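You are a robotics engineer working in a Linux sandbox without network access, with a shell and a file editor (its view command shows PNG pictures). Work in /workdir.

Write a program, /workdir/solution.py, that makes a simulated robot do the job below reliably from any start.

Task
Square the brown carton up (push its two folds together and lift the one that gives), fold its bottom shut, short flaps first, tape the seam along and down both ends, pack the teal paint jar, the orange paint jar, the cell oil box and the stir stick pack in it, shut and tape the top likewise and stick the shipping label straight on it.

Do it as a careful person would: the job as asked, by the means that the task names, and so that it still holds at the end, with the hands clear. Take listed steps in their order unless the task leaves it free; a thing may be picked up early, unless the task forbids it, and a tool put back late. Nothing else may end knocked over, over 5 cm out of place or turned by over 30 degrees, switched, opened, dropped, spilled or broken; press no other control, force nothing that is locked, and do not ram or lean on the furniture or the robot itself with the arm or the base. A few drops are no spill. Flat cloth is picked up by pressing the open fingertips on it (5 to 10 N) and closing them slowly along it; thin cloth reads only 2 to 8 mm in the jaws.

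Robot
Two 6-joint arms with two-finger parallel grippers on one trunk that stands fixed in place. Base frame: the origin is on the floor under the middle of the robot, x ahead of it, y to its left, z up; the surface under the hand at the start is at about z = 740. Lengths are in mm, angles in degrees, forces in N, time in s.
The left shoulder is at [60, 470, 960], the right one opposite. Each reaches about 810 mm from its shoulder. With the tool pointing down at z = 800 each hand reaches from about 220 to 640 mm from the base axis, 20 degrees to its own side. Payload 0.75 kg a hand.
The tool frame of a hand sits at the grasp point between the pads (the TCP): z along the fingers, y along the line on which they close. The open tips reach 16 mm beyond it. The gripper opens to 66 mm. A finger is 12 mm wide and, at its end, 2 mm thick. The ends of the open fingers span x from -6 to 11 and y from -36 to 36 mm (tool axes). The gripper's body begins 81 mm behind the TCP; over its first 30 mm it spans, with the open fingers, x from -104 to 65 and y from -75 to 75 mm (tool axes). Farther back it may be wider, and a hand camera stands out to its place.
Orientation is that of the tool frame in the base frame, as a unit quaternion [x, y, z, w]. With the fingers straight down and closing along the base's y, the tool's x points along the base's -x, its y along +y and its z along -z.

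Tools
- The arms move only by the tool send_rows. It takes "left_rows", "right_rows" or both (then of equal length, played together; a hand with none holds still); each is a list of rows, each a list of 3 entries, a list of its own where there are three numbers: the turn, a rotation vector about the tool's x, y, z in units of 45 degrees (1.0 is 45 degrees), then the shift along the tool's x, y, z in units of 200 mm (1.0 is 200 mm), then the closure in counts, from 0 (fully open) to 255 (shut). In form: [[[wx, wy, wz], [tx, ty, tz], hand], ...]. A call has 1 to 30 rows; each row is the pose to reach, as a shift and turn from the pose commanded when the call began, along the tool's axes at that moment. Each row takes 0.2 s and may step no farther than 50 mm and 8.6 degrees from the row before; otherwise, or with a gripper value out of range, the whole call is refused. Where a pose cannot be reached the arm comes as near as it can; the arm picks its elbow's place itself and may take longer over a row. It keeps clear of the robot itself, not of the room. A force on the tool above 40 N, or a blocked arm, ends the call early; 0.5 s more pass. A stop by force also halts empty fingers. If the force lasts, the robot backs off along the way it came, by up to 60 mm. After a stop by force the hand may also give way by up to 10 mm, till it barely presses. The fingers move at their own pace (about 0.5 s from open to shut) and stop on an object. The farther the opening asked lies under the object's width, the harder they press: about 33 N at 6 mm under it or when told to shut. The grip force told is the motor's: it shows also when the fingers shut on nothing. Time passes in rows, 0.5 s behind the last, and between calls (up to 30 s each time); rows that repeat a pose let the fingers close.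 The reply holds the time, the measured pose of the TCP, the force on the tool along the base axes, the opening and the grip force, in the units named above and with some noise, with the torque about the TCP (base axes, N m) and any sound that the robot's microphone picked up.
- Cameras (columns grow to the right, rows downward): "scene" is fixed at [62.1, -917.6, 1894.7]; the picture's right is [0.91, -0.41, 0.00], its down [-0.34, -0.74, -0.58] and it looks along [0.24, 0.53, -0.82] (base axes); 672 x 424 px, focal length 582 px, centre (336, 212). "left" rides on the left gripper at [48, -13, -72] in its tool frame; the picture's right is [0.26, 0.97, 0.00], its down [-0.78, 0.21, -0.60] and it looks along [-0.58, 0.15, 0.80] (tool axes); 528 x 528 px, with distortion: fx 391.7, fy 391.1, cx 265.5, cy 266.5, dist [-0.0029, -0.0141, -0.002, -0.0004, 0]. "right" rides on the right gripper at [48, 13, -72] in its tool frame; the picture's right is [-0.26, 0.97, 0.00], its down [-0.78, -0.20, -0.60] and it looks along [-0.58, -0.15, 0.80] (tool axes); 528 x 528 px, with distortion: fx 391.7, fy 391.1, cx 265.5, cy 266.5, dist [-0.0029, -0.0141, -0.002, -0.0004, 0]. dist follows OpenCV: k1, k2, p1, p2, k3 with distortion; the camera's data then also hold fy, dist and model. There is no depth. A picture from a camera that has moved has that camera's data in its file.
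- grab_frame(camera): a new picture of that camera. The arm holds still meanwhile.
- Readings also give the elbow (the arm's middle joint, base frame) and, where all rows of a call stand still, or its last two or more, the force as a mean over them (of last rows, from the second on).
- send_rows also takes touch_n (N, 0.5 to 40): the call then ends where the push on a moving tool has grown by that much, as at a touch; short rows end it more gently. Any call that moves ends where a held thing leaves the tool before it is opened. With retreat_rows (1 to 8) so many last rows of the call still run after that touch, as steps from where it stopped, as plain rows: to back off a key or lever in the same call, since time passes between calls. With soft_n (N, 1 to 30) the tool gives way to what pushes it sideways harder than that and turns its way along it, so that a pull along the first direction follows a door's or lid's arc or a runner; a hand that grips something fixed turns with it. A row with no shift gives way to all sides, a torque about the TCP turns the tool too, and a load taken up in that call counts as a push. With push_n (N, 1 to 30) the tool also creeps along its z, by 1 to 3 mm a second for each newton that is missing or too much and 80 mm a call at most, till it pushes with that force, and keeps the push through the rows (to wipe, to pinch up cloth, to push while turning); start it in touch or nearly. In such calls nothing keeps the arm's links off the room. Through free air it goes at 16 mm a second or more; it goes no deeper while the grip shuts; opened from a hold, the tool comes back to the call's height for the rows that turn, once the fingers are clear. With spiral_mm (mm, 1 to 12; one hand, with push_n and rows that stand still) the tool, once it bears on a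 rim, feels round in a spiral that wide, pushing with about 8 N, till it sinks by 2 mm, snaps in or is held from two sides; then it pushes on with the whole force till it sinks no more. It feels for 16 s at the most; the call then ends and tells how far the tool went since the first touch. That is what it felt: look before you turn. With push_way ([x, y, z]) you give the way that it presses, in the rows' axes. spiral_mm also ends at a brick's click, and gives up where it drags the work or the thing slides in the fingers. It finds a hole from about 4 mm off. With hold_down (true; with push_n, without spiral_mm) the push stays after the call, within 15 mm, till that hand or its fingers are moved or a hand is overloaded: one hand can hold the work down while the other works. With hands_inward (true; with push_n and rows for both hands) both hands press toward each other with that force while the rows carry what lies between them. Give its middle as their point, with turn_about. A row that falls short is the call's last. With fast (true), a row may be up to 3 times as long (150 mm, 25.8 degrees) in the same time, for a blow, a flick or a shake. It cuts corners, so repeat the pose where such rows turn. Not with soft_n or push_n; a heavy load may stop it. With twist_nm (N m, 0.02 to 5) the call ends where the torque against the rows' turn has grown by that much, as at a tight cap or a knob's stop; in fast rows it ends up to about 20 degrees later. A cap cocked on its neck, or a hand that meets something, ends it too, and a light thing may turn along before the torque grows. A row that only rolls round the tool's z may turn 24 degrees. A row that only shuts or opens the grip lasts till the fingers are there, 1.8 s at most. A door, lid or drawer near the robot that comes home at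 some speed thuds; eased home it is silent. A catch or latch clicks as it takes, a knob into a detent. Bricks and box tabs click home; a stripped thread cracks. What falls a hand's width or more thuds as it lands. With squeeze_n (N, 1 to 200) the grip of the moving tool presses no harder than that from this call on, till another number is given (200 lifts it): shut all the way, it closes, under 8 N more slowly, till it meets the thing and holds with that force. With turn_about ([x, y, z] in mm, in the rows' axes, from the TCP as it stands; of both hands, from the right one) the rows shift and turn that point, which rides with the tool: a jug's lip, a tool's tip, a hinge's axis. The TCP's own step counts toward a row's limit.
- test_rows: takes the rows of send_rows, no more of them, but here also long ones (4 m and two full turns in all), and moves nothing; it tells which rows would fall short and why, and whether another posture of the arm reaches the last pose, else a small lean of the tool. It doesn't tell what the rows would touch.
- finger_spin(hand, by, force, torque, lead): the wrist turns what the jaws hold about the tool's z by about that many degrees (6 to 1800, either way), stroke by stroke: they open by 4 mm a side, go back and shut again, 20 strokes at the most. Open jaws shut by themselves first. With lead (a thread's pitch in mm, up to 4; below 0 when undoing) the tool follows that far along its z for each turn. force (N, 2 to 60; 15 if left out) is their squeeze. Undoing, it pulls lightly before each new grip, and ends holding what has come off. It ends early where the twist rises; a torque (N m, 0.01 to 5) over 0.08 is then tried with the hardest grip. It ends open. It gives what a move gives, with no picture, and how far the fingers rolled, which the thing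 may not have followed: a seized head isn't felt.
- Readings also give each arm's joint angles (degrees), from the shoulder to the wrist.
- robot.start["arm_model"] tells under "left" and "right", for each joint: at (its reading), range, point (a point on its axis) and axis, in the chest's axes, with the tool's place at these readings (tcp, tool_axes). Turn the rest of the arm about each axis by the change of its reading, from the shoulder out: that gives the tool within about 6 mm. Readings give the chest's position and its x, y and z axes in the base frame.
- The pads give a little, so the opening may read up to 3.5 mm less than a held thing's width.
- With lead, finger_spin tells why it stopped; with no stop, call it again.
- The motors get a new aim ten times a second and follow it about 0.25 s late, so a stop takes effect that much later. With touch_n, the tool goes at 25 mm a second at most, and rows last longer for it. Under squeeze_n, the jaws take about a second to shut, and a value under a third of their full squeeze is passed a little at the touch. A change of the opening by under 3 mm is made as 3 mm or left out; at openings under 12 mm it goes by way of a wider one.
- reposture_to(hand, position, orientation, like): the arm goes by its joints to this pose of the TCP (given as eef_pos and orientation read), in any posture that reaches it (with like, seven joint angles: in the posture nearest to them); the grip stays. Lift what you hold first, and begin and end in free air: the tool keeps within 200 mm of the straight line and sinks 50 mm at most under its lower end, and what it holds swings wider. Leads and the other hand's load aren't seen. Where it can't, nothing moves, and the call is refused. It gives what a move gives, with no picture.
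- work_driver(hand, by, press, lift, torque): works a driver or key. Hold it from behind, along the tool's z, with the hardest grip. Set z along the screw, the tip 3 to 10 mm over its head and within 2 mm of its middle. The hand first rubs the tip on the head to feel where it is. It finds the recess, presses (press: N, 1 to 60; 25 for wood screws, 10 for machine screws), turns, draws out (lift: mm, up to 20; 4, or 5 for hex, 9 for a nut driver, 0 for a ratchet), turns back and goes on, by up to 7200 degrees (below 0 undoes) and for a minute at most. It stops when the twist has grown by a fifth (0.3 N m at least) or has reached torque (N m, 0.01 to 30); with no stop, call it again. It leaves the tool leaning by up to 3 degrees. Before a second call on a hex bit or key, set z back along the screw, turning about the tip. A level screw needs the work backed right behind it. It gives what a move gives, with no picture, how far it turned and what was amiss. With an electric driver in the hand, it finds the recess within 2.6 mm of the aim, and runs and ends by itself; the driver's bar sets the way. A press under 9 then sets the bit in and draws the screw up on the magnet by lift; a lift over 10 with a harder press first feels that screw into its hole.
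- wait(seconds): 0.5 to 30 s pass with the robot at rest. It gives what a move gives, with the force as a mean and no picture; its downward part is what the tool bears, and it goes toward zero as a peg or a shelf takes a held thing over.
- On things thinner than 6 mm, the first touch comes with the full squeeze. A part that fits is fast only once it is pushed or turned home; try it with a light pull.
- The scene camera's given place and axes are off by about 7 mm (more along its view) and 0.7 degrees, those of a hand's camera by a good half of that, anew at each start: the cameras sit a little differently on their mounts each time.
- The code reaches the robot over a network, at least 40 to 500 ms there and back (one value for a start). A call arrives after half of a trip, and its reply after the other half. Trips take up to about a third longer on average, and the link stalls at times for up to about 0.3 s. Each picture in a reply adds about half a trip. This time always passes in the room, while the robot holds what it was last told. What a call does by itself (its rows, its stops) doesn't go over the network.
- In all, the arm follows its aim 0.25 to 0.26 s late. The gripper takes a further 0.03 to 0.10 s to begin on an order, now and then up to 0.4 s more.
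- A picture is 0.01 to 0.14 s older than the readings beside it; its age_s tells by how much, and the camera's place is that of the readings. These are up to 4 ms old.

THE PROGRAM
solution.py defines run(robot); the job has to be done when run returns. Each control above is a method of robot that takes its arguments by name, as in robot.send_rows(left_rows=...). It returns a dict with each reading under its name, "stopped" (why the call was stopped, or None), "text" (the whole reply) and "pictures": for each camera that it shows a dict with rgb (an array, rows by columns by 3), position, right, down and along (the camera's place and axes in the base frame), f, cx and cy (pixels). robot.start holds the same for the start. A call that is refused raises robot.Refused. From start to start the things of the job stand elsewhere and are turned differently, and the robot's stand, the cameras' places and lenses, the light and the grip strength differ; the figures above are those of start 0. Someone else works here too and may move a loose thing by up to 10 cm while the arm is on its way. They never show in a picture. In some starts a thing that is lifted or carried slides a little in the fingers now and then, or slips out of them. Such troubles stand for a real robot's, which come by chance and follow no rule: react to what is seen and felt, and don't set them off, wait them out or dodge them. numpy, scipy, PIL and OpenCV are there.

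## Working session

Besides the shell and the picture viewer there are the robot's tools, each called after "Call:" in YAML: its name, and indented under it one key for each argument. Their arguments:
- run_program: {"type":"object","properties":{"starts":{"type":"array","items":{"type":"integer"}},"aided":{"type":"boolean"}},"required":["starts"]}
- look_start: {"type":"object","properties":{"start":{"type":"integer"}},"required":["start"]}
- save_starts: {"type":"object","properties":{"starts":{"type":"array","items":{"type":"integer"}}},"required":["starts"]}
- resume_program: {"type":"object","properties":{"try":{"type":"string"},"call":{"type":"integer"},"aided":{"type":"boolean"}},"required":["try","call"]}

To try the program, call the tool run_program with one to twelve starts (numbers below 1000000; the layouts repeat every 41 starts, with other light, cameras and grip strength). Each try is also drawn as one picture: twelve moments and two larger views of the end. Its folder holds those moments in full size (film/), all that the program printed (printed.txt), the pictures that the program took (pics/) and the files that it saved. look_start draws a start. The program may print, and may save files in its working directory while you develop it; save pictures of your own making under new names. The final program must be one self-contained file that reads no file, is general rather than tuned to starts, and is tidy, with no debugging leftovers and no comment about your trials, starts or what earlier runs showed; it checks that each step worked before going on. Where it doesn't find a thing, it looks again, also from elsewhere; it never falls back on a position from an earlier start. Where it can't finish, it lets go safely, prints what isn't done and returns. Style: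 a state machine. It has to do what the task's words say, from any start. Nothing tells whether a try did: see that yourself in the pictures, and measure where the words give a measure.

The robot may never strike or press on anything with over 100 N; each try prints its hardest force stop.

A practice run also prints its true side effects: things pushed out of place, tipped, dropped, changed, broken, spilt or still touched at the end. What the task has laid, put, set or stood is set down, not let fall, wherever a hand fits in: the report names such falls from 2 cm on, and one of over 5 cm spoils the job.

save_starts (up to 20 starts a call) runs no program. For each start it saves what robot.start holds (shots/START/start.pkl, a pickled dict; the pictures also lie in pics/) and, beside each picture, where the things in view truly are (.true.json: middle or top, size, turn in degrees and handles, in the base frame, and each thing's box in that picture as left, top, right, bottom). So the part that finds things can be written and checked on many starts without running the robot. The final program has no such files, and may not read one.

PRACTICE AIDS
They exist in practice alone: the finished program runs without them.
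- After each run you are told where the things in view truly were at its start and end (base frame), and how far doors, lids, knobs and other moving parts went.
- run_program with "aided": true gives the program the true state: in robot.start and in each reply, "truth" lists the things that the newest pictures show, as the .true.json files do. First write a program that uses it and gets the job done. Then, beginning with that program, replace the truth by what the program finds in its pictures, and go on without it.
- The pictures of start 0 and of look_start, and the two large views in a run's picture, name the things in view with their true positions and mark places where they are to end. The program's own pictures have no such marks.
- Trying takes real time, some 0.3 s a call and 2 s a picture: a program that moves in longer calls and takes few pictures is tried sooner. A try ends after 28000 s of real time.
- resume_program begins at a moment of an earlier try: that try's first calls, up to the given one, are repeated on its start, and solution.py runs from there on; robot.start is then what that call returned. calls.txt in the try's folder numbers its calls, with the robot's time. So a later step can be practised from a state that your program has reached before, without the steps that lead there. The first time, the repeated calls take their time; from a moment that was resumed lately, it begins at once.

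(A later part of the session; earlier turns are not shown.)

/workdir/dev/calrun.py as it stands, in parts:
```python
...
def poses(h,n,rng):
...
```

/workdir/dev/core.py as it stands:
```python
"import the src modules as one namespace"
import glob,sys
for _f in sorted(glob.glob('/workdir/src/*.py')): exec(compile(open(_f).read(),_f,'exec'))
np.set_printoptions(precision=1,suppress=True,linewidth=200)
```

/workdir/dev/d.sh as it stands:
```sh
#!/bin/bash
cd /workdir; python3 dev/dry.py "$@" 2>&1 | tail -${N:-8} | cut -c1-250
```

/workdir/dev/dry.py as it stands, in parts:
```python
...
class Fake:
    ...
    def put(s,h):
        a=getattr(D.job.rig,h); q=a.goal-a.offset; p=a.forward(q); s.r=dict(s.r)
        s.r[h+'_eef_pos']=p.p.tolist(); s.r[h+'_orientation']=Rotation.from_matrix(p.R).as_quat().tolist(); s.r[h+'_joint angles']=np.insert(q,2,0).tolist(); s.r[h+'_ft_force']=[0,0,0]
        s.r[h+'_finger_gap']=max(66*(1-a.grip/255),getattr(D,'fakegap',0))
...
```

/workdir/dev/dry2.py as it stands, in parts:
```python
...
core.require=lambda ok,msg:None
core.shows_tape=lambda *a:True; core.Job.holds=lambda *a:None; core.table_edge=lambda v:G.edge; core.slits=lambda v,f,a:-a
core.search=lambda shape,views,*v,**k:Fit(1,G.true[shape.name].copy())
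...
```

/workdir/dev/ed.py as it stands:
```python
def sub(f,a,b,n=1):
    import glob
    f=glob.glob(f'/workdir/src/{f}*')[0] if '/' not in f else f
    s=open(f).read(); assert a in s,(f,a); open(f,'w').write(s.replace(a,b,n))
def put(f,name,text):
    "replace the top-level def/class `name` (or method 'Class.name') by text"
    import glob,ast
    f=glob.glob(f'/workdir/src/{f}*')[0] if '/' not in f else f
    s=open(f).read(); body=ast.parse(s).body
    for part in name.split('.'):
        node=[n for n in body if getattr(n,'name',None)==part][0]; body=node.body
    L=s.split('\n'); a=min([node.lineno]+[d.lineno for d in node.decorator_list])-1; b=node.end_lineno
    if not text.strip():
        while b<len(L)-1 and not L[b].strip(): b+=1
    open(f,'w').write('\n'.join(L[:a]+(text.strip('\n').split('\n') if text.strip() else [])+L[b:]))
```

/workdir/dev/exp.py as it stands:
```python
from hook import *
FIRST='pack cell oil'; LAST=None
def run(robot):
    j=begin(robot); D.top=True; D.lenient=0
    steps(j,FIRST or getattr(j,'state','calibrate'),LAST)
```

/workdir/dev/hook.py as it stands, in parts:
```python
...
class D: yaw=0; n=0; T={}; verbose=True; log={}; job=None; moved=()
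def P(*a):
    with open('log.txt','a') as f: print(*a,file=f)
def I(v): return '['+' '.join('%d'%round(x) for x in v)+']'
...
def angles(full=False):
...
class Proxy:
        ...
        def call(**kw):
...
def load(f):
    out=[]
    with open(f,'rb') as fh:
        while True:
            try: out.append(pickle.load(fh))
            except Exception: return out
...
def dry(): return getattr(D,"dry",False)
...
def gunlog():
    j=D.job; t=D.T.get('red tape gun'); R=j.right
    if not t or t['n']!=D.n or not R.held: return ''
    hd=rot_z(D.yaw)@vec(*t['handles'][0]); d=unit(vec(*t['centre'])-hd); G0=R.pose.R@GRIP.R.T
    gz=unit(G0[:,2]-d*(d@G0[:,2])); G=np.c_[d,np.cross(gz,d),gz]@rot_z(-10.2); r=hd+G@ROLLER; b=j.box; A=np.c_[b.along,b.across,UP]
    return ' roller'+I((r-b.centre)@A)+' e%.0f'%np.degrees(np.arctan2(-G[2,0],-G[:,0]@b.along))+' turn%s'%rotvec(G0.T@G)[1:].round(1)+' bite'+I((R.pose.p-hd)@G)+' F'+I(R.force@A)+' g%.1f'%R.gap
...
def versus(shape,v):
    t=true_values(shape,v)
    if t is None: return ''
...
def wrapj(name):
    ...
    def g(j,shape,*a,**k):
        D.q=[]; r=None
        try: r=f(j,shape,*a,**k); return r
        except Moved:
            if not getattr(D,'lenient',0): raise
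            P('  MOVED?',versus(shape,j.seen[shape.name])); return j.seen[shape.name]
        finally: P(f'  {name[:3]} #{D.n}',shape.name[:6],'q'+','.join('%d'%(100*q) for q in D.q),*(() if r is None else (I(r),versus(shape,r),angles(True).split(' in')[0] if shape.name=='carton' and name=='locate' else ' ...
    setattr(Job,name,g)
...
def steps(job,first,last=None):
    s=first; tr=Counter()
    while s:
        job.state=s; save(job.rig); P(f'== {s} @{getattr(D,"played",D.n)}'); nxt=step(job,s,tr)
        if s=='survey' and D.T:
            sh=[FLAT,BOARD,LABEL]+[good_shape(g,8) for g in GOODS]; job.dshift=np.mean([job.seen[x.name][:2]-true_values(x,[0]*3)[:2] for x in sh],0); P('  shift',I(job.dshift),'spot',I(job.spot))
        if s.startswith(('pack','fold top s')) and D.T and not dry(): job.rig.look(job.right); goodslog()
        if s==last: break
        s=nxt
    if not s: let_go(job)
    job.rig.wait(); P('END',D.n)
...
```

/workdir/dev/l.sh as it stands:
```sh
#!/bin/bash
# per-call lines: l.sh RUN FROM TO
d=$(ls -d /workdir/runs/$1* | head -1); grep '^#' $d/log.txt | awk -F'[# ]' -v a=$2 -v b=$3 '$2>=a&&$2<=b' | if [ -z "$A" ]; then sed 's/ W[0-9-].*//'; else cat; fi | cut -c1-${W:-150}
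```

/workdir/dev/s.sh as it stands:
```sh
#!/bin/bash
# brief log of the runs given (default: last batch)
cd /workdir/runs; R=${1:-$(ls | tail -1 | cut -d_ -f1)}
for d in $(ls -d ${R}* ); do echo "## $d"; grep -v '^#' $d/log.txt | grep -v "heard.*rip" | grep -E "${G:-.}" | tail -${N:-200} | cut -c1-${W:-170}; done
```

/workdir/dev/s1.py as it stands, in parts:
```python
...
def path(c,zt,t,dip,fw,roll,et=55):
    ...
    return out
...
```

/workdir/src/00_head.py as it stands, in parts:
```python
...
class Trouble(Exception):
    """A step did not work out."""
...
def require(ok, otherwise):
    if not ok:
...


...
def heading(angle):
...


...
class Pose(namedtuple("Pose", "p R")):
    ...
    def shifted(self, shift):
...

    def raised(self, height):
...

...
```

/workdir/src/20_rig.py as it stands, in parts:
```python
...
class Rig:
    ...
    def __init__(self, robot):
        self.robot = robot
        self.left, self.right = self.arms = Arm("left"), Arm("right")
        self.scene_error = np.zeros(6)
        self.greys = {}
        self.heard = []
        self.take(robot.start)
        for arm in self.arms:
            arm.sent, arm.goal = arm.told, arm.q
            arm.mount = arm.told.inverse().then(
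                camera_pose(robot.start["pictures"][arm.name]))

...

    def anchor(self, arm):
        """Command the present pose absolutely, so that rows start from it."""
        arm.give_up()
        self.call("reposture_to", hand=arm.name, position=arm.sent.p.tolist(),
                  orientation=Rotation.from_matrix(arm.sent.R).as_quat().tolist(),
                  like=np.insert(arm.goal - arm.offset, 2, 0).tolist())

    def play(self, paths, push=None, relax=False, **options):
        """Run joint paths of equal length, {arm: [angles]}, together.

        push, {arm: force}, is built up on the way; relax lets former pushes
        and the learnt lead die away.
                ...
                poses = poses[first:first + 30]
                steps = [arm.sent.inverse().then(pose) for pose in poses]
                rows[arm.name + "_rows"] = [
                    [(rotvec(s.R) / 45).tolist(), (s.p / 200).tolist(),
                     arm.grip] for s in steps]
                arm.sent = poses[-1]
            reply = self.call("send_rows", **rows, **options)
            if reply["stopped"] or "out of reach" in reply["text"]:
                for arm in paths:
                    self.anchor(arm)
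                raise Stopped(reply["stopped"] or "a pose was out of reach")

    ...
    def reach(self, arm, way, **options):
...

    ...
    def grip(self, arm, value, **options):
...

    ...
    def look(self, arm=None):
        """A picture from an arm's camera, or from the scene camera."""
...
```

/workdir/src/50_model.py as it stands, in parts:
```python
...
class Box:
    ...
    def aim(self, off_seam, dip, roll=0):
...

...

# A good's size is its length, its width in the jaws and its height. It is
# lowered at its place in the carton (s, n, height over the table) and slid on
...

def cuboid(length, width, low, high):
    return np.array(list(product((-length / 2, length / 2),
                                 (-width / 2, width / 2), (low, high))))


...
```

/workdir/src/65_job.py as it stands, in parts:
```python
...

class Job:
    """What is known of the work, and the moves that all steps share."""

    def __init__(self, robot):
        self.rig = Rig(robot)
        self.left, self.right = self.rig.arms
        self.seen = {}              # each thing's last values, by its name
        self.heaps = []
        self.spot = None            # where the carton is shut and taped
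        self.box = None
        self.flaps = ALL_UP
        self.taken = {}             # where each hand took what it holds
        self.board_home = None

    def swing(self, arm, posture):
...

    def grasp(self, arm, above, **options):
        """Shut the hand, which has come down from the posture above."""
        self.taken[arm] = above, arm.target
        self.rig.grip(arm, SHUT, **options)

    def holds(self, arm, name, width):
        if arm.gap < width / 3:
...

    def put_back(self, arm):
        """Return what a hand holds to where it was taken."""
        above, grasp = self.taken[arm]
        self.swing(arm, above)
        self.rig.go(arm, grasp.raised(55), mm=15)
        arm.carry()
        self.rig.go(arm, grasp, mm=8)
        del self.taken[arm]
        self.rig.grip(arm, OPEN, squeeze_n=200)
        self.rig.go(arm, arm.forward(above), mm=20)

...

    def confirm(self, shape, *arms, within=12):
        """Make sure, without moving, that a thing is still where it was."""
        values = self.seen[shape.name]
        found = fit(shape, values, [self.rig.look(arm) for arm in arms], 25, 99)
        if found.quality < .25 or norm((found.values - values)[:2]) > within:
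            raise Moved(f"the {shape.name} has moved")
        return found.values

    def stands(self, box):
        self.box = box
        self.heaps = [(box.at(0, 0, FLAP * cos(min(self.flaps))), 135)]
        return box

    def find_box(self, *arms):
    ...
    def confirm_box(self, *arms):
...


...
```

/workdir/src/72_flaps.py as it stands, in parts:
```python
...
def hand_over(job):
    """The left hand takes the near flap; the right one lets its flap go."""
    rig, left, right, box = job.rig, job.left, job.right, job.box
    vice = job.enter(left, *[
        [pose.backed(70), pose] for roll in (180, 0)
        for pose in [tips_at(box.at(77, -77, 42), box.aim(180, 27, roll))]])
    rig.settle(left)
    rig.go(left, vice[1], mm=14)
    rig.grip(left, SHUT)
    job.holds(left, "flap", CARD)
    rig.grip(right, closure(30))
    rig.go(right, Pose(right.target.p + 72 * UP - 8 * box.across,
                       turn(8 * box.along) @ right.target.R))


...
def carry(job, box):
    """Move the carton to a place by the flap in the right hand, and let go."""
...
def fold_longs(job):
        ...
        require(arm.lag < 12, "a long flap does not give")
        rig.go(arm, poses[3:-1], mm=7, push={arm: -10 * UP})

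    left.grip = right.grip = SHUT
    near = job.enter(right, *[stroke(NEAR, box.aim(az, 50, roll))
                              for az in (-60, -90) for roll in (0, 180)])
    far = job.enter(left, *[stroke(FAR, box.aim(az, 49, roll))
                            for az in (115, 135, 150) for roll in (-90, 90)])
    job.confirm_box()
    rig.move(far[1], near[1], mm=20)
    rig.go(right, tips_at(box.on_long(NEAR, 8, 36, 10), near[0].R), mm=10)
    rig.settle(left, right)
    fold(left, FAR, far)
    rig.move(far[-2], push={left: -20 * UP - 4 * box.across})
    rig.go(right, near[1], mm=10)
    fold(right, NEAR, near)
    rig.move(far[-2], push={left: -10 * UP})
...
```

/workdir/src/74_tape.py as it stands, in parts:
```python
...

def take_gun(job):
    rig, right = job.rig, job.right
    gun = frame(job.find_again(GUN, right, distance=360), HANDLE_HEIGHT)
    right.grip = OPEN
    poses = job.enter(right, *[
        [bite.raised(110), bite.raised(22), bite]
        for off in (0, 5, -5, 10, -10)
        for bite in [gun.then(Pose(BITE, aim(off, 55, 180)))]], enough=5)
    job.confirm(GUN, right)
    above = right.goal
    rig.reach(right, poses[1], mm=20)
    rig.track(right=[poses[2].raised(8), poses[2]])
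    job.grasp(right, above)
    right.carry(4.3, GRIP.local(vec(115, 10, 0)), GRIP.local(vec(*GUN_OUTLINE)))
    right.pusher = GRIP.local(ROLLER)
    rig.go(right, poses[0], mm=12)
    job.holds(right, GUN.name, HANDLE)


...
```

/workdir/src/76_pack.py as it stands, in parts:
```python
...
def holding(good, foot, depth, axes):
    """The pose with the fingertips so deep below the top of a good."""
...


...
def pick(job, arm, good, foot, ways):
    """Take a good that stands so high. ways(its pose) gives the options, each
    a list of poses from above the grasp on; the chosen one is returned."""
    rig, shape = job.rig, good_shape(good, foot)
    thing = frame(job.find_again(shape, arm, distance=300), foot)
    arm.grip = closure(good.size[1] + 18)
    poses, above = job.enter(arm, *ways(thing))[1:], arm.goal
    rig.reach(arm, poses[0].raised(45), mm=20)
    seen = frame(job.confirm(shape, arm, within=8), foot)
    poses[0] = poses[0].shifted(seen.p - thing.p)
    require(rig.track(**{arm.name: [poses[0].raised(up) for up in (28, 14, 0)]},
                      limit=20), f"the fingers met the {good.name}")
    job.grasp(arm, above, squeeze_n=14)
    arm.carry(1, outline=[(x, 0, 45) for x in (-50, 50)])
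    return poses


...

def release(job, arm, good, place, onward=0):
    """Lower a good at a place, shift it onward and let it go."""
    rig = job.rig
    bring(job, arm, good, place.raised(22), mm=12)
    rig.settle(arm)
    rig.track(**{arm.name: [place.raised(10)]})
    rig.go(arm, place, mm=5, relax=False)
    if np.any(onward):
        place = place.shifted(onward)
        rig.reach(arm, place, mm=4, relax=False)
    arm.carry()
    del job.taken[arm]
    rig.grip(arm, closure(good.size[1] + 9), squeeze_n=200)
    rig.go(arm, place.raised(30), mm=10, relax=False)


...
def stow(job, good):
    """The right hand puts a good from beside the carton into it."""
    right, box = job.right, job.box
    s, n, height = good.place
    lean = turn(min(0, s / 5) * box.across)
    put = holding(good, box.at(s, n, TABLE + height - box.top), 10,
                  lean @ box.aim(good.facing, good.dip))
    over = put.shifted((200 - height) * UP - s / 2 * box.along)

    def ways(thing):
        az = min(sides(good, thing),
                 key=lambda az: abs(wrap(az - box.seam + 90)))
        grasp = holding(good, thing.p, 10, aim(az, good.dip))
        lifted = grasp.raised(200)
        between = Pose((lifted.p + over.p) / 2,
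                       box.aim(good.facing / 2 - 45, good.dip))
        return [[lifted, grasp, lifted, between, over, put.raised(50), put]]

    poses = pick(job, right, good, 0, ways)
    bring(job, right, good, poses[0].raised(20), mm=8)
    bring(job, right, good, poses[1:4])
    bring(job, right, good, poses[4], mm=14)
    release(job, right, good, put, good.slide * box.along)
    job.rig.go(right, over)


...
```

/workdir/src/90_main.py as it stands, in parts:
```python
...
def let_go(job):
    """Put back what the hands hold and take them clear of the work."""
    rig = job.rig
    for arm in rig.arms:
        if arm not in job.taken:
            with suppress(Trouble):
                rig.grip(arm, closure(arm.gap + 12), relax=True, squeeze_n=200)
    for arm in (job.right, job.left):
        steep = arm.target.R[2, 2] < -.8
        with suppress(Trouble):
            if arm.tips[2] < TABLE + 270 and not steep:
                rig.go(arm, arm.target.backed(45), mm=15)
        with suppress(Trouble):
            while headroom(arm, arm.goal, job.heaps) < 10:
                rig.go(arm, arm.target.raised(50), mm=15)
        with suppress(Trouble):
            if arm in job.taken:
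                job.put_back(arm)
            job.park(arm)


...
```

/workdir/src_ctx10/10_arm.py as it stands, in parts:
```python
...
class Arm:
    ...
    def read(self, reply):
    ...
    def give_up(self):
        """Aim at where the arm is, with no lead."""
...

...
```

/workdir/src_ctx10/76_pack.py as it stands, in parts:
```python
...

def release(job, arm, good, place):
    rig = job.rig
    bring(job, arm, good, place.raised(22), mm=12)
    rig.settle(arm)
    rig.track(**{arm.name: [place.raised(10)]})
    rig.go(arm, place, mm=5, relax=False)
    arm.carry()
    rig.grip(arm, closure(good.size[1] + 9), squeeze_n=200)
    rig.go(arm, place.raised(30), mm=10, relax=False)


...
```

View /workdir/dev/a.png

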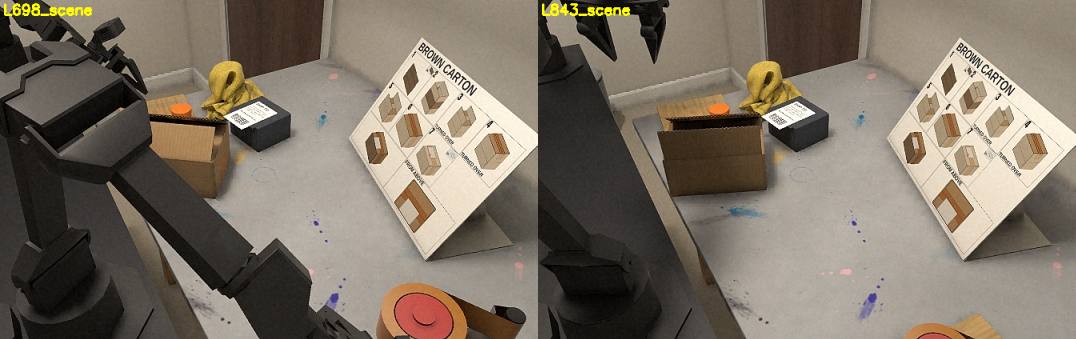

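```bash
cd /workdir; dev/l.sh 114 429 439 | cut -c1-70; grep -n "STOPPED\|SHORT" runs/114_start46/log.txt; sed -n 428,437p runs/114_start46/calls.txt | cut -c1-80 | tr '\n' ';'; echo; python3 - <<'E'
import sys; sys.path.insert(0,'dev')
from hook import *
for run,rng in(('114',(783,795,797,799,802,805,806,808,814,816,818)),('110',(277,281,284,287,289,297,299))):
  for n,k,v in load(f'runs/{run}_start46/states.bin'):
    if n in rng:
        D.job,D.n,D.T,_=pickle.loads(v); D.yaw=0; print(n,gunlog())
E
ls runs/114_start46/film
```

```text
#429 r [335 -20 969] e[0 0 0] F[4 10 1] g0
#430 l [374 468 1113] e[0 -2 -1] F[-2 1 -3] g61
#431 r [336 -14 967] e[0 -1 1] F[-3 -11 -3] g0
#432 r [334 -13 823] e[0 0 2] F[0 2 3] g0
#433 r [336 -10 780] e[1 3 14] F[-4 -6 20] g0
#434 r [336 -10 781] e[2 3 15] F[-2 -5 0] g66
#435 r [335 -13 967] e[0 0 1] F[0 1 -3] g66
#436 r [373 -469 1113] e[-1 1 -1] F[6 1 3] g66
#438 l [227 5 1065] e[7 0 0] F[-2 6 -3] g66
37:    STOPPED 428 stopped in row 13 (right hand): the held thing left the tool; the commanded pose is now the measured
428 903.9 s send_rows;429 905.2 s send_rows;430 908.6 s send_rows;431 911.4 s send_rows;432 914.0 s send_rows;433 917.6 s send_rows;434 922.3 s send_rows;435 922.6 s grab_frame;436 927.9 s send_rows;437 928.1 s grab_frame;
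783  roller[-598 -402 32] e2 turn[-16.7   1.1] bite[43 -2 -3] F[-1 0 -11] g21.7
795  roller[-161 -51 21] e90 turn[-16.3   1. ] bite[43 5 -4] F[-1 1 -10] g21.7
797  roller[-131 -53 -55] e93 turn[-16.1   0.7] bite[43 5 -4] F[4 -8 -5] g21.7
799  roller[-118 -47 -53] e90 turn[-15.4   7.3] bite[42 6 -3] F[-1 -7 -6] g22.8
802  roller[-108 -46 5] e93 turn[-16.    7.9] bite[42 6 -3] F[-4 1 -7] g23.1
805  roller[-103 -53 26] e80 turn[-16.8   2.2] bite[42 5 -5] F[-3 11 -2] g21.7
806  roller[-89 -56 15] e75 turn[-16.5   2.1] bite[42 6 -5] F[-2 12 -2] g21.7
808  roller[-37 -57 12] e68 turn[-16.8   2.1] bite[43 6 -6] F[-2 -8 -7] g21.7
814  roller[-12 -53 19] e67 turn[-16.6   1.3] bite[42 5 -6] F[-4 -9 -4] g21.7
816  roller[56 -53 17] e63 turn[-16.3   2.4] bite[42 6 -6] F[-5 -8 -2] g21.7
818  roller[122 -53 13] e59 turn[-16.3   1.8] bite[42 6 -7] F[-6 -7 -7] g21.7
277  roller[-161 -13 9] e89 turn[-2.5  1.1] bite[41 6 -8] F[-1 1 -8] g21.7
281  roller[-118 -10 -62] e91 turn[-2.4  7.4] bite[40 7 -8] F[-2 -6 -7] g23.1
284  roller[-113 -10 -9] e92 turn[-2.4  7. ] bite[39 7 -8] F[-5 -1 -11] g23.1
287  roller[-104 -10 16] e80 turn[-2.5  1.9] bite[40 7 -9] F[-3 12 1] g21.7
289  roller[-76 -12 10] e70 turn[-2.6  1.8] bite[41 7 -9] F[0 8 3] g21.7
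297  roller[20 -9 10] e66 turn[-2.2  1.6] bite[41 6 -10] F[-2 -3 1] g21.7
299  roller[84 -13 10] e60 turn[-2.4  1.9] bite[41 7 -11] F[-5 -6 -2] g21.7
00_479s.png
01_593s.png
02_733s.png
03_847s.png
04_936s.png
05_1043s.png
06_1185s.png
07_1329s.png
08_1397s.png
09_1508s.png
10_1582s.png
11_1743s.png
```

```bash
cd /workdir; sed -n 33,41p runs/114_start46/log.txt | cut -c1-150; A=1 dev/l.sh 114 692 695 | cut -c1-60; python3 - <<'E'
import sys; sys.path.insert(0,'dev')
from hook import *
for n,k,v in load(f'runs/114_start46/states.bin'):
    if n in (426,427,428,429):
        j,n,T,r=pickle.loads(v); t=T['cell oil box']; print(n,t['n'],t['centre'],t['tilt'],r['right_eef_pos'],r['right_finger_gap'],r.get('heard'))
    if n in (694,695,724,725,753,754):
        D.job,D.n,D.T,_=pickle.loads(v); print(n,gunlog())
E
grep -h "^#.* g2[123]" runs/098_start7/log.txt | head -2 | cut -c1-150;  grep -c "turn" runs/09[0-9]*/log.txt | tr '\n' ' '
```

```text
#425 r [334 -14 765] e[-1 -1 -1] F[-2 -6 3] g58 W89 B:91,-,-,90
#426 r [336 -10 768] e[2 3 2] F[-4 -10 2] g40 W89 B:91,-,-,90
#427 r [335 -10 789] e[1 3 3] F[3 6 -6] g39 W89 B:91,-,-,90
    heard 428 thud
    STOPPED 428 stopped in row 13 (right hand): the held thing left the tool; the commanded pose is now the measured
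#429 r [335 -20 969] e[0 0 0] F[4 10 1] g0 W89 B:91,-,-,90
! TROUBLE 429 pack cell oil: stopped in row 13 (right hand): the held thing left the tool; the commanded pose is now the measured one ['76:183', '76:1
#430 l [374 468 1113] e[0 -2 -1] F[-2 1 -3] g61 W89 B:91,-,-,90
#431 r [336 -14 967] e[0 -1 1] F[-3 -11 -3] g0 W89 B:91,-,-,90
#692 r [379 -784 769] e[0 0 1] F[-1 0 3] g66 W89 B:89,-,-,- 
#693 r [380 -785 760] e[1 -1 0] F[-3 3 4] g66 W89 B:89,-,-,-
#694 r [380 -785 760] e[1 -1 0] F[6 -6 -2] g22 W89 B:89,-,-,
#695 r [380 -782 868] e[0 2 -2] F[1 -1 -11] g22 W89 B:89,-,-
426 426 [np.float64(328.0), np.float64(-9.0), np.float64(758.0)] 0 [326.4, -11.0, 783.2] 39.5 None
427 427 [np.float64(327.0), np.float64(-9.0), np.float64(779.0)] 0 [326.0, -10.6, 804.4] 39.2 None
429 429 [np.float64(324.0), np.float64(-11.0), np.float64(758.0)] 0 [324.8, -21.7, 984.8] 0.0 None
694 
695  roller[-607 -411 34] e1 turn[-17.3   1.8] bite[44 -2 -3] F[-1 0 -11] g21.7
724 
725  roller[-604 -411 31] e2 turn[-16.3   0.3] bite[43 -3 -4] F[-2 0 -11] g21.7
753 
754  roller[-599 -405 30] e3 turn[-15.6   0.7] bite[43 -3 -4] F[-1 1 -11] g21.7
runs/090_start7/log.txt:47 runs/091_start7/log.txt:0 runs/092_start7/log.txt:0 runs/093_start7/log.txt:0 runs/094_start7/log.txt:0 runs/095_start7/log.txt:0 runs/096_start7/log.txt:0 runs/097_start7/log.txt:0 runs/098_start7/log.txt:0 runs/099_start7/log.txt:0 
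```

```bash
cd /workdir; python3 - <<'E'
import sys; sys.path.insert(0,'dev')
from ed import *
put('20','Rig.anchor','''
    def anchor(self, arm):
        """Command the present pose absolutely, so that rows start from it."""
        arm.give_up()
        try:
            self.call("reposture_to", hand=arm.name, position=arm.sent.p.tolist(),
                      orientation=Rotation.from_matrix(arm.sent.R).as_quat().tolist(),
                      like=np.insert(arm.goal - arm.offset, 2, 0).tolist())
        except Stopped:
            arm.sent = arm.told
''')
sub('20','''                for arm in paths:
                    self.anchor(arm)
''','''                for arm in self.arms:
                    self.anchor(arm)
''')
put('65','Job.confirm','''
    def confirm(self, shape, *arms, within=12):
        """Make sure, without moving, that a thing is still where it was. A
        doubt that a proper look has already cleared does not count again."""
        values = self.seen[shape.name]
        found = fit(shape, values, [self.rig.look(arm) for arm in arms], 20, 99)
        if found.quality > .3 and norm((found.values - values)[:2]) < within:
            return found.values
        if norm(values[:2] - self.doubted) < 5:
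            return values
        self.doubted = values[:2].copy()
        raise Trouble(f"the {shape.name} seems to have moved")
''')
put('00','Moved','')
sub('65',"        self.board_home = None\n","        self.doubted = np.zeros(2)  # where a thing was last missed\n        self.board_home = None\n")
put('65','Job.grasp','''
    def grasp(self, arm, above, **options):
        """Shut the hand, which has come down from the posture above."""
        self.rig.grip(arm, SHUT, **options)
        self.taken[arm] = Taken(above, arm.target, arm.gap)
''')
put('65','Job.holds','')
sub('65',"        above, grasp = self.taken[arm]\n","        above, grasp, _ = self.taken[arm]\n")
sub('65','''

class Job:''','''Taken = namedtuple("Taken", "above grasp gap")


def check_grip(arm, name, width):
    require(width / 3 < arm.gap < width + 8, f"the {name} is not held")


class Job:''')
import glob
for f in glob.glob('src/7*.py'): s=open(f).read(); open(f,'w').write(s.replace('job.holds(','check_grip('))
sub('90','''    for arm in rig.arms:
        if arm not in job.taken:
            with''','''    job.taken = {arm: taken for arm, taken in job.taken.items()
                 if arm.gap > taken.gap - 8}
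    for arm in rig.arms:
        if arm not in job.taken:
            arm.carry()
            with''')
sub('74',"job.grasp(right, above)","job.grasp(right, above, squeeze_n=16)")
sub('74','''    rig.go(right, poses[0], mm=12)
''','''    rig.go(right, poses[0], mm=12)
    rig.grip(right, SHUT, squeeze_n=200)
''')
sub('74','''def take_gun(job):
''','''def take_gun(job):
    """Lift the gun in a light grip, so that it droops until its handle bears
    against the palm, and only then hold it fast."""
''')
sub('74',"job.confirm_box()","job.confirm_box(left)")
sub('72',"    job.confirm_box()","    job.confirm_box(left, right)")
sub('76',"    job.confirm_box()","    job.confirm_box(left, right)")
sub('76',"    job.grasp(arm, above, squeeze_n=14)\n","    job.grasp(arm, above, squeeze_n=14)\n    check_grip(arm, good.name, good.size[1])\n")
sub('dev/hook.py','''        except Moved:
            if not getattr(D,'lenient',0): raise
            P('  MOVED?',versus(shape,j.seen[shape.name])); return j.seen[shape.name]
''','')
sub('dev/dry.py',"core.Job.holds=lambda *a:None; ",""); sub('dev/dry2.py',"core.Job.holds=lambda *a:None; ","")
open('dev/hook.py','a').write('''
ra0=core.roll_along
def ra1(job,way):
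    ra0(job,way)
    if len(way)>1: P('   gun',D.n,gunlog(),angles())
core.roll_along=ra1
''')
E
sed -i "s/^FIRST=.*/FIRST='pack orange jar'; LAST=None/" dev/exp.py; dev/d.sh 110_start46 390
```

```text
dry end 773
```

Call:
resume_program:
  try: "110_start46"
  call: 388
  aided: true

```text
start 46: the program ran to its end; ended at 1615 s after 426 calls; force stops 0; side effects: order board was pushed out of place; picture: runs/115_start46/film.png
truly, at the start (base frame, mm): brown carton middle [457.0, -317.0, 742.0], turned -59.0 degrees; teal paint jar middle [445.0, 121.0, 769.0], turned -96.0 degrees; brown carton inside top [419.0, -340.0, 818.0], turned -59.0 degrees; orange paint jar middle [434.0, 21.0, 769.0], turned -96.0 degrees; cell oil box middle [347.0, 146.0, 766.0], turned -96.0 degrees; stir stick pack middle [336.0, 44.0, 761.0], turned -96.0 degrees; shipping label middle [564.0, -69.0, 815.0], turned -80.0 degrees; order board middle [385.0, 77.0, 744.0], turned -96.0 degrees; brown carton left bottom flap middle [369.0, -335.0, 748.0], turned to 0.0 degrees (shut 90.0, open 0.0); brown carton front bottom flap middle [381.0, -362.0, 742.0], turned to 0.0 degrees (shut 90.0, open 0.0); brown carton left wall middle [441.0, -291.0, 748.0], turned to 2.0 degrees (shut 90.0, open 0.0); rumpled yellow t-shirt middle [607.0, 133.0, 776.0], its own corners (two of the hem, then the upper outer ends) [[607.0, 213.0, 742.0], [618.0, 140.0, 742.0], [515.0, 86.0, 741.0], [690.0, 188.0, 741.0]], the middle of its top edge [594.0, 51.0, 745.0], 19% lying open; label feeder middle [589.0, -65.0, 777.0], turned -80.0 degrees; brown carton left top flap middle [514.0, -247.0, 748.0], turned to 0.0 degrees (shut 90.0, open 0.0); brown carton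 front top flap middle [533.0, -271.0, 742.0], turned to 0.0 degrees (shut 90.0, open 0.0); brown carton back bottom flap middle [458.0, -491.0, 751.0], turned to 0.0 degrees (shut 90.0, open 0.0)
truly, at the end (base frame, mm): brown carton middle [424.0, -215.0, 792.0], turned -85.0 degrees; orange paint jar middle [320.0, -208.0, 767.0], turned 83.0 degrees; stir stick pack middle [355.0, -222.0, 799.0], turned 6.0 degrees; shipping label middle [564.0, -69.0, 815.0], turned -80.0 degrees; brown carton right top flap middle [353.0, -292.0, 845.0], turned to 81.9 degrees (shut 90.0, open 0.0); brown carton back top flap middle [271.0, -232.0, 881.0], turned to -0.3 degrees (shut 90.0, open 0.0); brown carton front top flap middle [424.0, -215.0, 881.0], turned to -0.1 degrees (shut 90.0, open 0.0); brown carton right wall middle [357.0, -330.0, 793.0], turned to 89.0 degrees (shut 90.0, open 0.0); brown carton left top flap middle [341.0, -148.0, 862.0], turned to 53.9 degrees (shut 90.0, open 0.0); brown carton back wall middle [271.0, -232.0, 793.0], turned to 91.0 degrees (shut 90.0, open 0.0)
truly, parts that move: brown carton left bottom flap turns from 90 (shut) to 0 (open) degrees: 0 at the start, 0 to 91.7 on the way, 89.7 at the end; brown carton front bottom flap turns from 90 (shut) to 0 (open) degrees: 0 at the start, 0 to 90.4 on the way, 89.9 at the end; brown carton left wall turns from 90 (shut) to 0 (open) degrees: 2 at the start, 2 to 89 on the way, 89 at the end; brown carton left top flap turns from 90 (shut) to 0 (open) degrees: 0 at the start, 0 to 98.6 on the way, 53.9 at the end; brown carton front top flap turns from 90 (shut) to 0 (open) degrees: 0 at the start, -1.4 to 0.5 on the way, -0.1 at the end; brown carton back bottom flap turns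 from 90 (shut) to 0 (open) degrees: 0 at the start, 0 to 90.5 on the way, 89.9 at the end; brown carton back top flap turns from 90 (shut) to 0 (open) degrees: 0.8 at the start, -2.2 to 0.8 on the way, -0.3 at the end; brown carton right top flap turns from 90 (shut) to 0 (open) degrees: -0 at the start, -1.5 to 136.9 on the way, 81.9 at the end
```

```bash
cd /workdir; N=70 W=170 dev/s.sh | sed 's/ B:[^ ]*//' | grep -v "  con \|stir s q\|cell o q\|orange q"
```

```text
## 115_start46
resumed from /workdir/runs/114_start46/states.bin 390 dist 0.0
== pack orange jar @390
  loc #395 carton q75 [350 -220 95 0 1 4] d[0 -2 0] W89
    [('oran', '[21 -31]', 743.0, 9, 82)] W89
== pack cell oil @436
  loc #442 carton q79 [350 -220 95 0 2 4]  W89
    [('teal', '[22 43]', 743.0, 6, -96), ('oran', '[21 -31]', 743.0, 6, 82), ('cell', '[-33 20]', 748.0, 0, -86)] W89 T:0,-1,0,0
== pack stir sticks @483
  loc #489 carton q79 [350 -222 95 -1 2 3]  W89 T:0,-1,0,0
! TROUBLE 515 pack stir sticks: the stir stick pack seems to have moved ['76:184', '76:171', '76:92', '65:111']
    [('oran', '[21 -30]', 743.0, 6, 82), ('stir', '[191 79]', 740.0, 0, 4)] W89 T:0,-1,0,0
== pack stir sticks @520
  loc #526 carton q79 [350 -221 95 0 2 3]  W89 T:0,-1,0,0
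    [('teal', '[23 43]', 743.0, 6, -96), ('oran', '[21 -30]', 743.0, 6, 82), ('cell', '[-33 21]', 747.0, 0, -86), ('stir', '[7 3]', 784.0, 6, 6)] W89 T:0,-1,
== fold top short flaps @565
  loc #571 carton q79 [350 -222 95 0 2 3]  W89 T:0,-1,0,0
  loc #603 carton q79 [354 -226 93 -1 -3 3]  W89 T:50,-1,0,0
! TROUBLE 621 fold top short flaps: a short flap does not go in far enough ['72:90', '72:75', '00:24']
    [('teal', '[29 38]', 743.0, 6, -94), ('oran', '[23 -35]', 743.0, 6, 84), ('cell', '[-28 19]', 747.0, 0, -84), ('stir', '[10 -1]', 784.0, 6, 8)] W89 T:50,75
== fold top short flaps @628
  loc #634 carton q73 [350 -222 97 0 -3 3]  W89 T:50,75,0,0
  loc #665 carton q81 [351 -223 96 -2 -3 3]  W89 T:52,75,0,0
! TROUBLE 683 fold top short flaps: a short flap does not go in far enough ['72:90', '72:75', '00:24']
    [('teal', '[22 42]', 743.0, 6, -95), ('oran', '[19 -31]', 743.0, 6, 84), ('cell', '[-33 20]', 747.0, 0, -84), ('stir', '[5 2]', 784.0, 6, 7)] W89 T:52,79,0,0
== fold top short flaps @690
  loc #696 carton q72 [350 -223 97 0 -2 3]  W89 T:52,79,0,0
  loc #727 carton q84 [352 -225 95 -2 -3 3]  W89 T:53,79,0,0
! TROUBLE 745 fold top short flaps: a short flap does not go in far enough ['72:90', '72:75', '00:24']
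    [('teal', '[22 43]', 743.0, 6, -95), ('oran', '[21 -32]', 743.0, 6, 84), ('cell', '[-33 20]', 747.0, 0, -85), ('stir', '[5 2]', 784.0, 6, 6)] W89 T:53,81,0,0
== fold top short flaps @752
  loc #758 carton q75 [351 -225 96 -1 -3 3]  W89 T:53,81,0,0
  loc #789 carton q85 [352 -226 94 -2 -2 3]  W89 T:53,81,0,0
! TROUBLE 807 fold top short flaps: a short flap does not go in far enough ['72:90', '72:75', '00:24']
! TROUBLE 807 not done: fold top short flaps, fold top long flaps, tape top, stick label, restore board 
    [('teal', '[22 43]', 743.0, 6, -96), ('oran', '[20 -31]', 743.0, 6, 83), ('cell', '[-33 21]', 747.0, 0, -86), ('stir', '[4 2]', 784.0, 6, 6)] W89 T:53,81,
END 816
```

```bash
cd /workdir; dev/l.sh 115 474 483; python3 - <<'E'
import sys; sys.path.insert(0,'dev')
from hook import *
for n,k,v in load(f'runs/115_start46/states.bin'):
    j,n,T,r=pickle.loads(v); t=T['cell oil box']
    if n in (472,477,478,479,480,481,482,483,618,619,620):
        w=T['right wall']; a=heading(T['brown carton']['yaw']+180); print(n,t['n'],w['n'],I(t['centre']),t['tilt'],t['yaw'],'from wall %.1f'%((vec(*t['centre'])-w['centre'])@a),I(w['centre']),I(T['right top flap']['centre']),T['right top flap']['now'])
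print(t,T['right top flap'])
E
grep shorts runs/097_start7/log.txt
```

```text
#474 r [374 -239 966] e[-2 1 0] F[5 7 1] g39
#475 r [376 -260 831] e[-2 0 0] F[0 1 3] g39
#476 r [377 -260 803] e[-2 0 0] F[1 3 4] g39
#477 r [378 -260 802] e[-1 0 -1] F[-4 -4 2] g39
#478 r [378 -260 791] e[-1 0 0] F[2 2 4] g39
#479 r [379 -261 780] e[0 -1 -1] F[-1 0 2] g39
#480 r [378 -248 780] e[1 -1 -1] F[-4 -6 2] g39
#481 r [378 -248 780] e[1 -1 -1] F[-3 -5 2] g49
#482 r [377 -248 810] e[0 -1 -1] F[-1 0 -6] g49
#483 r [375 -240 964] e[-2 0 -2] F[0 1 -6] g49
472 472 472 [330 -7 758] 0 -84.0 from wall 318.0 [355 -324 792] [355 -324 877] -0.0
477 477 477 [372 -260 793] 9 -84.0 from wall 62.3 [355 -324 792] [355 -324 877] -0.4
478 478 478 [372 -260 782] 9 -85.0 from wall 62.3 [355 -324 792] [355 -325 877] -1.1
479 479 479 [373 -261 771] 9 -85.0 from wall 61.2 [355 -324 792] [356 -325 877] -1.5
480 480 480 [372 -249 771] 9 -86.0 from wall 73.2 [355 -324 792] [356 -325 877] -1.5
481 481 481 [373 -252 766] 0 -86.0 from wall 70.2 [355 -324 792] [356 -325 877] -1.5
482 482 482 [373 -252 766] 0 -86.0 from wall 70.2 [355 -324 792] [356 -325 877] -1.5
483 483 483 [373 -252 766] 0 -86.0 from wall 70.2 [355 -324 792] [356 -325 877] -1.5
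618 618 618 [377 -255 765] 0 -85.0 from wall 69.8 [360 -327 792] [357 -297 816] 127.1
619 619 619 [377 -256 765] 0 -86.0 from wall 70.2 [359 -328 792] [356 -302 811] 136.5
620 620 620 [377 -256 765] 0 -86.0 from wall 70.2 [359 -328 792] [356 -302 811] 136.8
{'name': 'cell oil box', 'centre': [np.float64(375.0), np.float64(-257.0), np.float64(765.0)], 'size': [40.0, 75.0, 36.0], 'yaw': -86.0, 'tilt': 0, 'foot_top_z': [747.0, 783.0], 'fixed': 1, 'n': 816} {'name': 'brown carton right top flap', 'centre': [np.float64(353.0), np.float64(-292.0), np.float64(845.0)], 'handles': [[350.0, -263.0, 849.0]], 'moves': 'turns', 'axis': [-0.99, -0.11, 0.0], 'pivot': [358.0, -330.0, 839.0], 'now': 81.9, 'shut_open': [90.0, 0.0], 'fixed': 1, 'n': 816}
shorts 522 [91.1, 68.3, -0.1, -0.6] W90 B:89,-,90,90 T:91,68,0,0
```

```bash
cd /workdir; python3 - <<'E'
import sys; sys.path.insert(0,'dev')
from ed import *
sub('76',", put, good.slide * box.along)",", put)")
sub('76',"def release(job, arm, good, place, onward=0):\n    \"\"\"Lower a good at a place, shift it onward and let it go.\"\"\"\n","def release(job, arm, good, place):\n")
sub('76','''    if np.any(onward):
        place = place.shifted(onward)
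        rig.reach(arm, place, mm=4, relax=False)
''','')
sub('76',"TABLE + height - box.top), 10,","TABLE + height - box.top), 9,")
sub('76',"holding(good, thing.p, 10, aim(az, good.dip))","holding(good, thing.p + good.ahead * heading(az), 9,\n                        aim(az, good.dip))")
sub('76',"over = put.shifted((200 - height) * UP - s / 2 * box.along)","over = put.shifted((200 - height) * UP - (s * box.along + n * box.across) / 3)")
sub('76',"over, put.raised(50), put]]","over, put.raised(75), put]]")
s=open('src/50_model.py').read(); a=s.index("# A good's size"); b=s.index("def cuboid")
open('src/50_model.py','w').write(s[:a]+'''# A good's size is its length, its width in the jaws and its height. The jaws
# take it so far ahead of its middle and bring it to a place in the carton (s, n,
# height over the table) that is out of the short flaps' way. facing and dip
# tell how the hand fits in there.
Good = namedtuple("Good", "name colour size round ahead place facing dip")
GOODS = (
    Good("teal paint jar", TEAL, (54, 54, 42), True, 0, (17, 42, 10), -90, 68),
    Good("orange paint jar", ORANGE, (54, 54, 42), True, 0, (16, -26, 10), 90, 68),
    Good("cell oil box", PURPLE, (75, 40, 36), False, 0, (10, -31, 50), 90, 68),
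    Good("stir stick pack", YELLOW, (105, 40, 26), False, 30, (-41, 41, 22), -90, 68))


'''+s[b:])
sub('dev/hook.py',"        if s==last: break\n","        if s==last or tr[s]>=getattr(D,'tries',9): break\n")
E
sed -i "s/^FIRST=.*/FIRST='pack orange jar'; LAST=None/; s/D.lenient=0/D.tries=2/" dev/exp.py; dev/d.sh 110_start46 390
```

```text
dry end 773
```

Call:
resume_program:
  try: "110_start46"
  call: 388
  aided: true

```text
start 46: the program ran to its end; ended at 1533 s after 365 calls; force stops 2, the hardest at 40 N; side effects: order board was pushed out of place; picture: runs/116_start46/film.png
truly, at the start (base frame, mm): brown carton middle [457.0, -317.0, 742.0], turned -59.0 degrees; teal paint jar middle [445.0, 121.0, 769.0], turned -96.0 degrees; brown carton inside top [419.0, -340.0, 818.0], turned -59.0 degrees; orange paint jar middle [434.0, 21.0, 769.0], turned -96.0 degrees; cell oil box middle [347.0, 146.0, 766.0], turned -96.0 degrees; stir stick pack middle [336.0, 44.0, 761.0], turned -96.0 degrees; shipping label middle [564.0, -69.0, 815.0], turned -80.0 degrees; order board middle [385.0, 77.0, 744.0], turned -96.0 degrees; brown carton left bottom flap middle [369.0, -335.0, 748.0], turned to 0.0 degrees (shut 90.0, open 0.0); brown carton front bottom flap middle [381.0, -362.0, 742.0], turned to 0.0 degrees (shut 90.0, open 0.0); brown carton left wall middle [441.0, -291.0, 748.0], turned to 2.0 degrees (shut 90.0, open 0.0); rumpled yellow t-shirt middle [607.0, 133.0, 776.0], its own corners (two of the hem, then the upper outer ends) [[607.0, 213.0, 742.0], [618.0, 140.0, 742.0], [515.0, 86.0, 741.0], [690.0, 188.0, 741.0]], the middle of its top edge [594.0, 51.0, 745.0], 19% lying open; label feeder middle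 [589.0, -65.0, 777.0], turned -80.0 degrees; brown carton left top flap middle [514.0, -247.0, 748.0], turned to 0.0 degrees (shut 90.0, open 0.0); brown carton front top flap middle [533.0, -271.0, 742.0], turned to 0.0 degrees (shut 90.0, open 0.0); brown carton back bottom flap middle [458.0, -491.0, 751.0], turned to 0.0 degrees (shut 90.0, open 0.0)
truly, at the end (base frame, mm): brown carton middle [418.0, -77.0, 792.0], turned -38.0 degrees; shipping label middle [564.0, -69.0, 815.0], turned -80.0 degrees; brown carton back top flap middle [349.0, -170.0, 843.0], turned to 90.6 degrees (shut 90.0, open 0.0); brown carton right top flap middle [425.0, -181.0, 834.0], turned to 97.3 degrees (shut 90.0, open 0.0); brown carton back wall middle [325.0, -200.0, 792.0], turned to 91.1 degrees (shut 90.0, open 0.0); brown carton right wall middle [456.0, -204.0, 792.0], turned to 88.9 degrees (shut 90.0, open 0.0)
truly, parts that move: brown carton left bottom flap turns from 90 (shut) to 0 (open) degrees: 0 at the start, 0 to 91.7 on the way, 89.7 at the end; brown carton front bottom flap turns from 90 (shut) to 0 (open) degrees: 0 at the start, 0 to 90.4 on the way, 90 at the end; brown carton left wall turns from 90 (shut) to 0 (open) degrees: 2 at the start, 2 to 89 on the way, 88.9 at the end; brown carton left top flap turns from 90 (shut) to 0 (open) degrees: 0 at the start, 0 to 165.4 on the way, 94.1 at the end; brown carton front top flap turns from 90 (shut) to 0 (open) degrees: 0 at the start, -1.6 to 90.6 on the way, 90.5 at the end; brown carton back bottom flap turns from 90 (shut) to 0 (open) degrees: 0 at the start, 0 to 90.5 on the way, 90 at the end; brown carton back top flap turns from 90 (shut) to 0 (open) degrees: 0.8 at the start, -1.4 to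 90.7 on the way, 90.6 at the end; brown carton right top flap turns from 90 (shut) to 0 (open) degrees: -0 at the start, -1.8 to 170.9 on the way, 97.3 at the end
```

```bash
cd /workdir; N=70 W=170 dev/s.sh | sed 's/ B:[^ ]*//' | grep -v "  con \|stir s q\|cell o q\|orange q"
```

```text
## 116_start46
resumed from /workdir/runs/115_start46/states.bin 390 dist 0.0
== pack orange jar @390
  loc #395 carton q76 [350 -220 95 0 1 4] d[0 -2 0] W89
    [('oran', '[16 -33]', 743.0, 7, 81)] W89
== pack cell oil @436
  loc #442 carton q80 [350 -220 95 0 1 4]  W89
    [('oran', '[16 -33]', 743.0, 6, 82), ('cell', '[11 -36]', 786.0, 6, 95)] W89
== pack stir sticks @485
  loc #491 carton q79 [350 -220 95 0 1 4]  W89
    [('teal', '[20 41]', 743.0, 6, -97), ('oran', '[16 -44]', 743.0, 6, 81), ('cell', '[11 -42]', 786.0, 6, 97), ('stir', '[-41 13]', 748.0, 0, 4)] W89 T:0,-
== fold top short flaps @531
  loc #537 carton q80 [350 -221 95 -1 2 4]  W89 T:0,-1,0,0
  loc #567 carton q80 [352 -226 93 -1 -3 3]  W89 T:52,-1,0,0
    [('teal', '[20 44]', 743.0, 5, -51), ('oran', '[18 -41]', 743.0, 5, 126), ('cell', '[12 -39]', 785.0, 5, 142), ('stir', '[-40 15]', 747.0, 0, 49)] W89 T:9
== fold top long flaps @610
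  loc #616 carton q72 [359 -120 140 -3 0 1] d[-1 0 0] W89 T:92,97,0,0
  loc #639 carton q74 [356 -112 141 -3 51 53]  W88 T:92,97,53,48
== tape top @637
  loc #644 carton q71 [357 -112 141 -2 51 53]  W88 T:92,97,53,48
  loc #647 tape g q90 [331 -784 0] d[-2 -1 0] 
   gun 681  roller[-52 6 8] e66 turn[1.7 2.1] bite[42 6 -3] F[-3 -6 -1] g21.7 W88 T:94,97,90,90
   gun 699  roller[125 9 -71] e41 turn[ 1.8 -4.9] bite[42 4 -5] F[7 -1 -1] g22.8 W88 T:94,97,90,90
    heard 700 snap
  loc #714 carton q66 [355 -105 142 -3 88 87]  W88 T:94,97,90,90
== stick label @717
  loc #723 carton q68 [355 -106 142 -2 87 87]  W88 T:94,97,90,90
  loc #726 label q84 [568 -72 9] d[-1 -2 -1] 
    STOPPED 728 stopped in row 6 (left hand): the force on the tool passed its limit at 40 N (the readings are from 
! TROUBLE 730 stick label: stopped in row 6 (left hand): the force on the tool passed its limit at 40 N (the readings are from after the stop); the commanded pose is now 
== stick label @736
  loc #741 carton q67 [365 -122 142 -3 89 88]  W88 T:94,97,90,90
  loc #744 label q81 [568 -72 9] d[-1 -2 -1] 
    STOPPED 746 stopped in row 6 (left hand): the force on the tool passed its limit at 40 N (the readings are from 
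! TROUBLE 748 stick label: stopped in row 6 (left hand): the force on the tool passed its limit at 40 N (the readings are from after the stop); the commanded pose is now 
END 755
```

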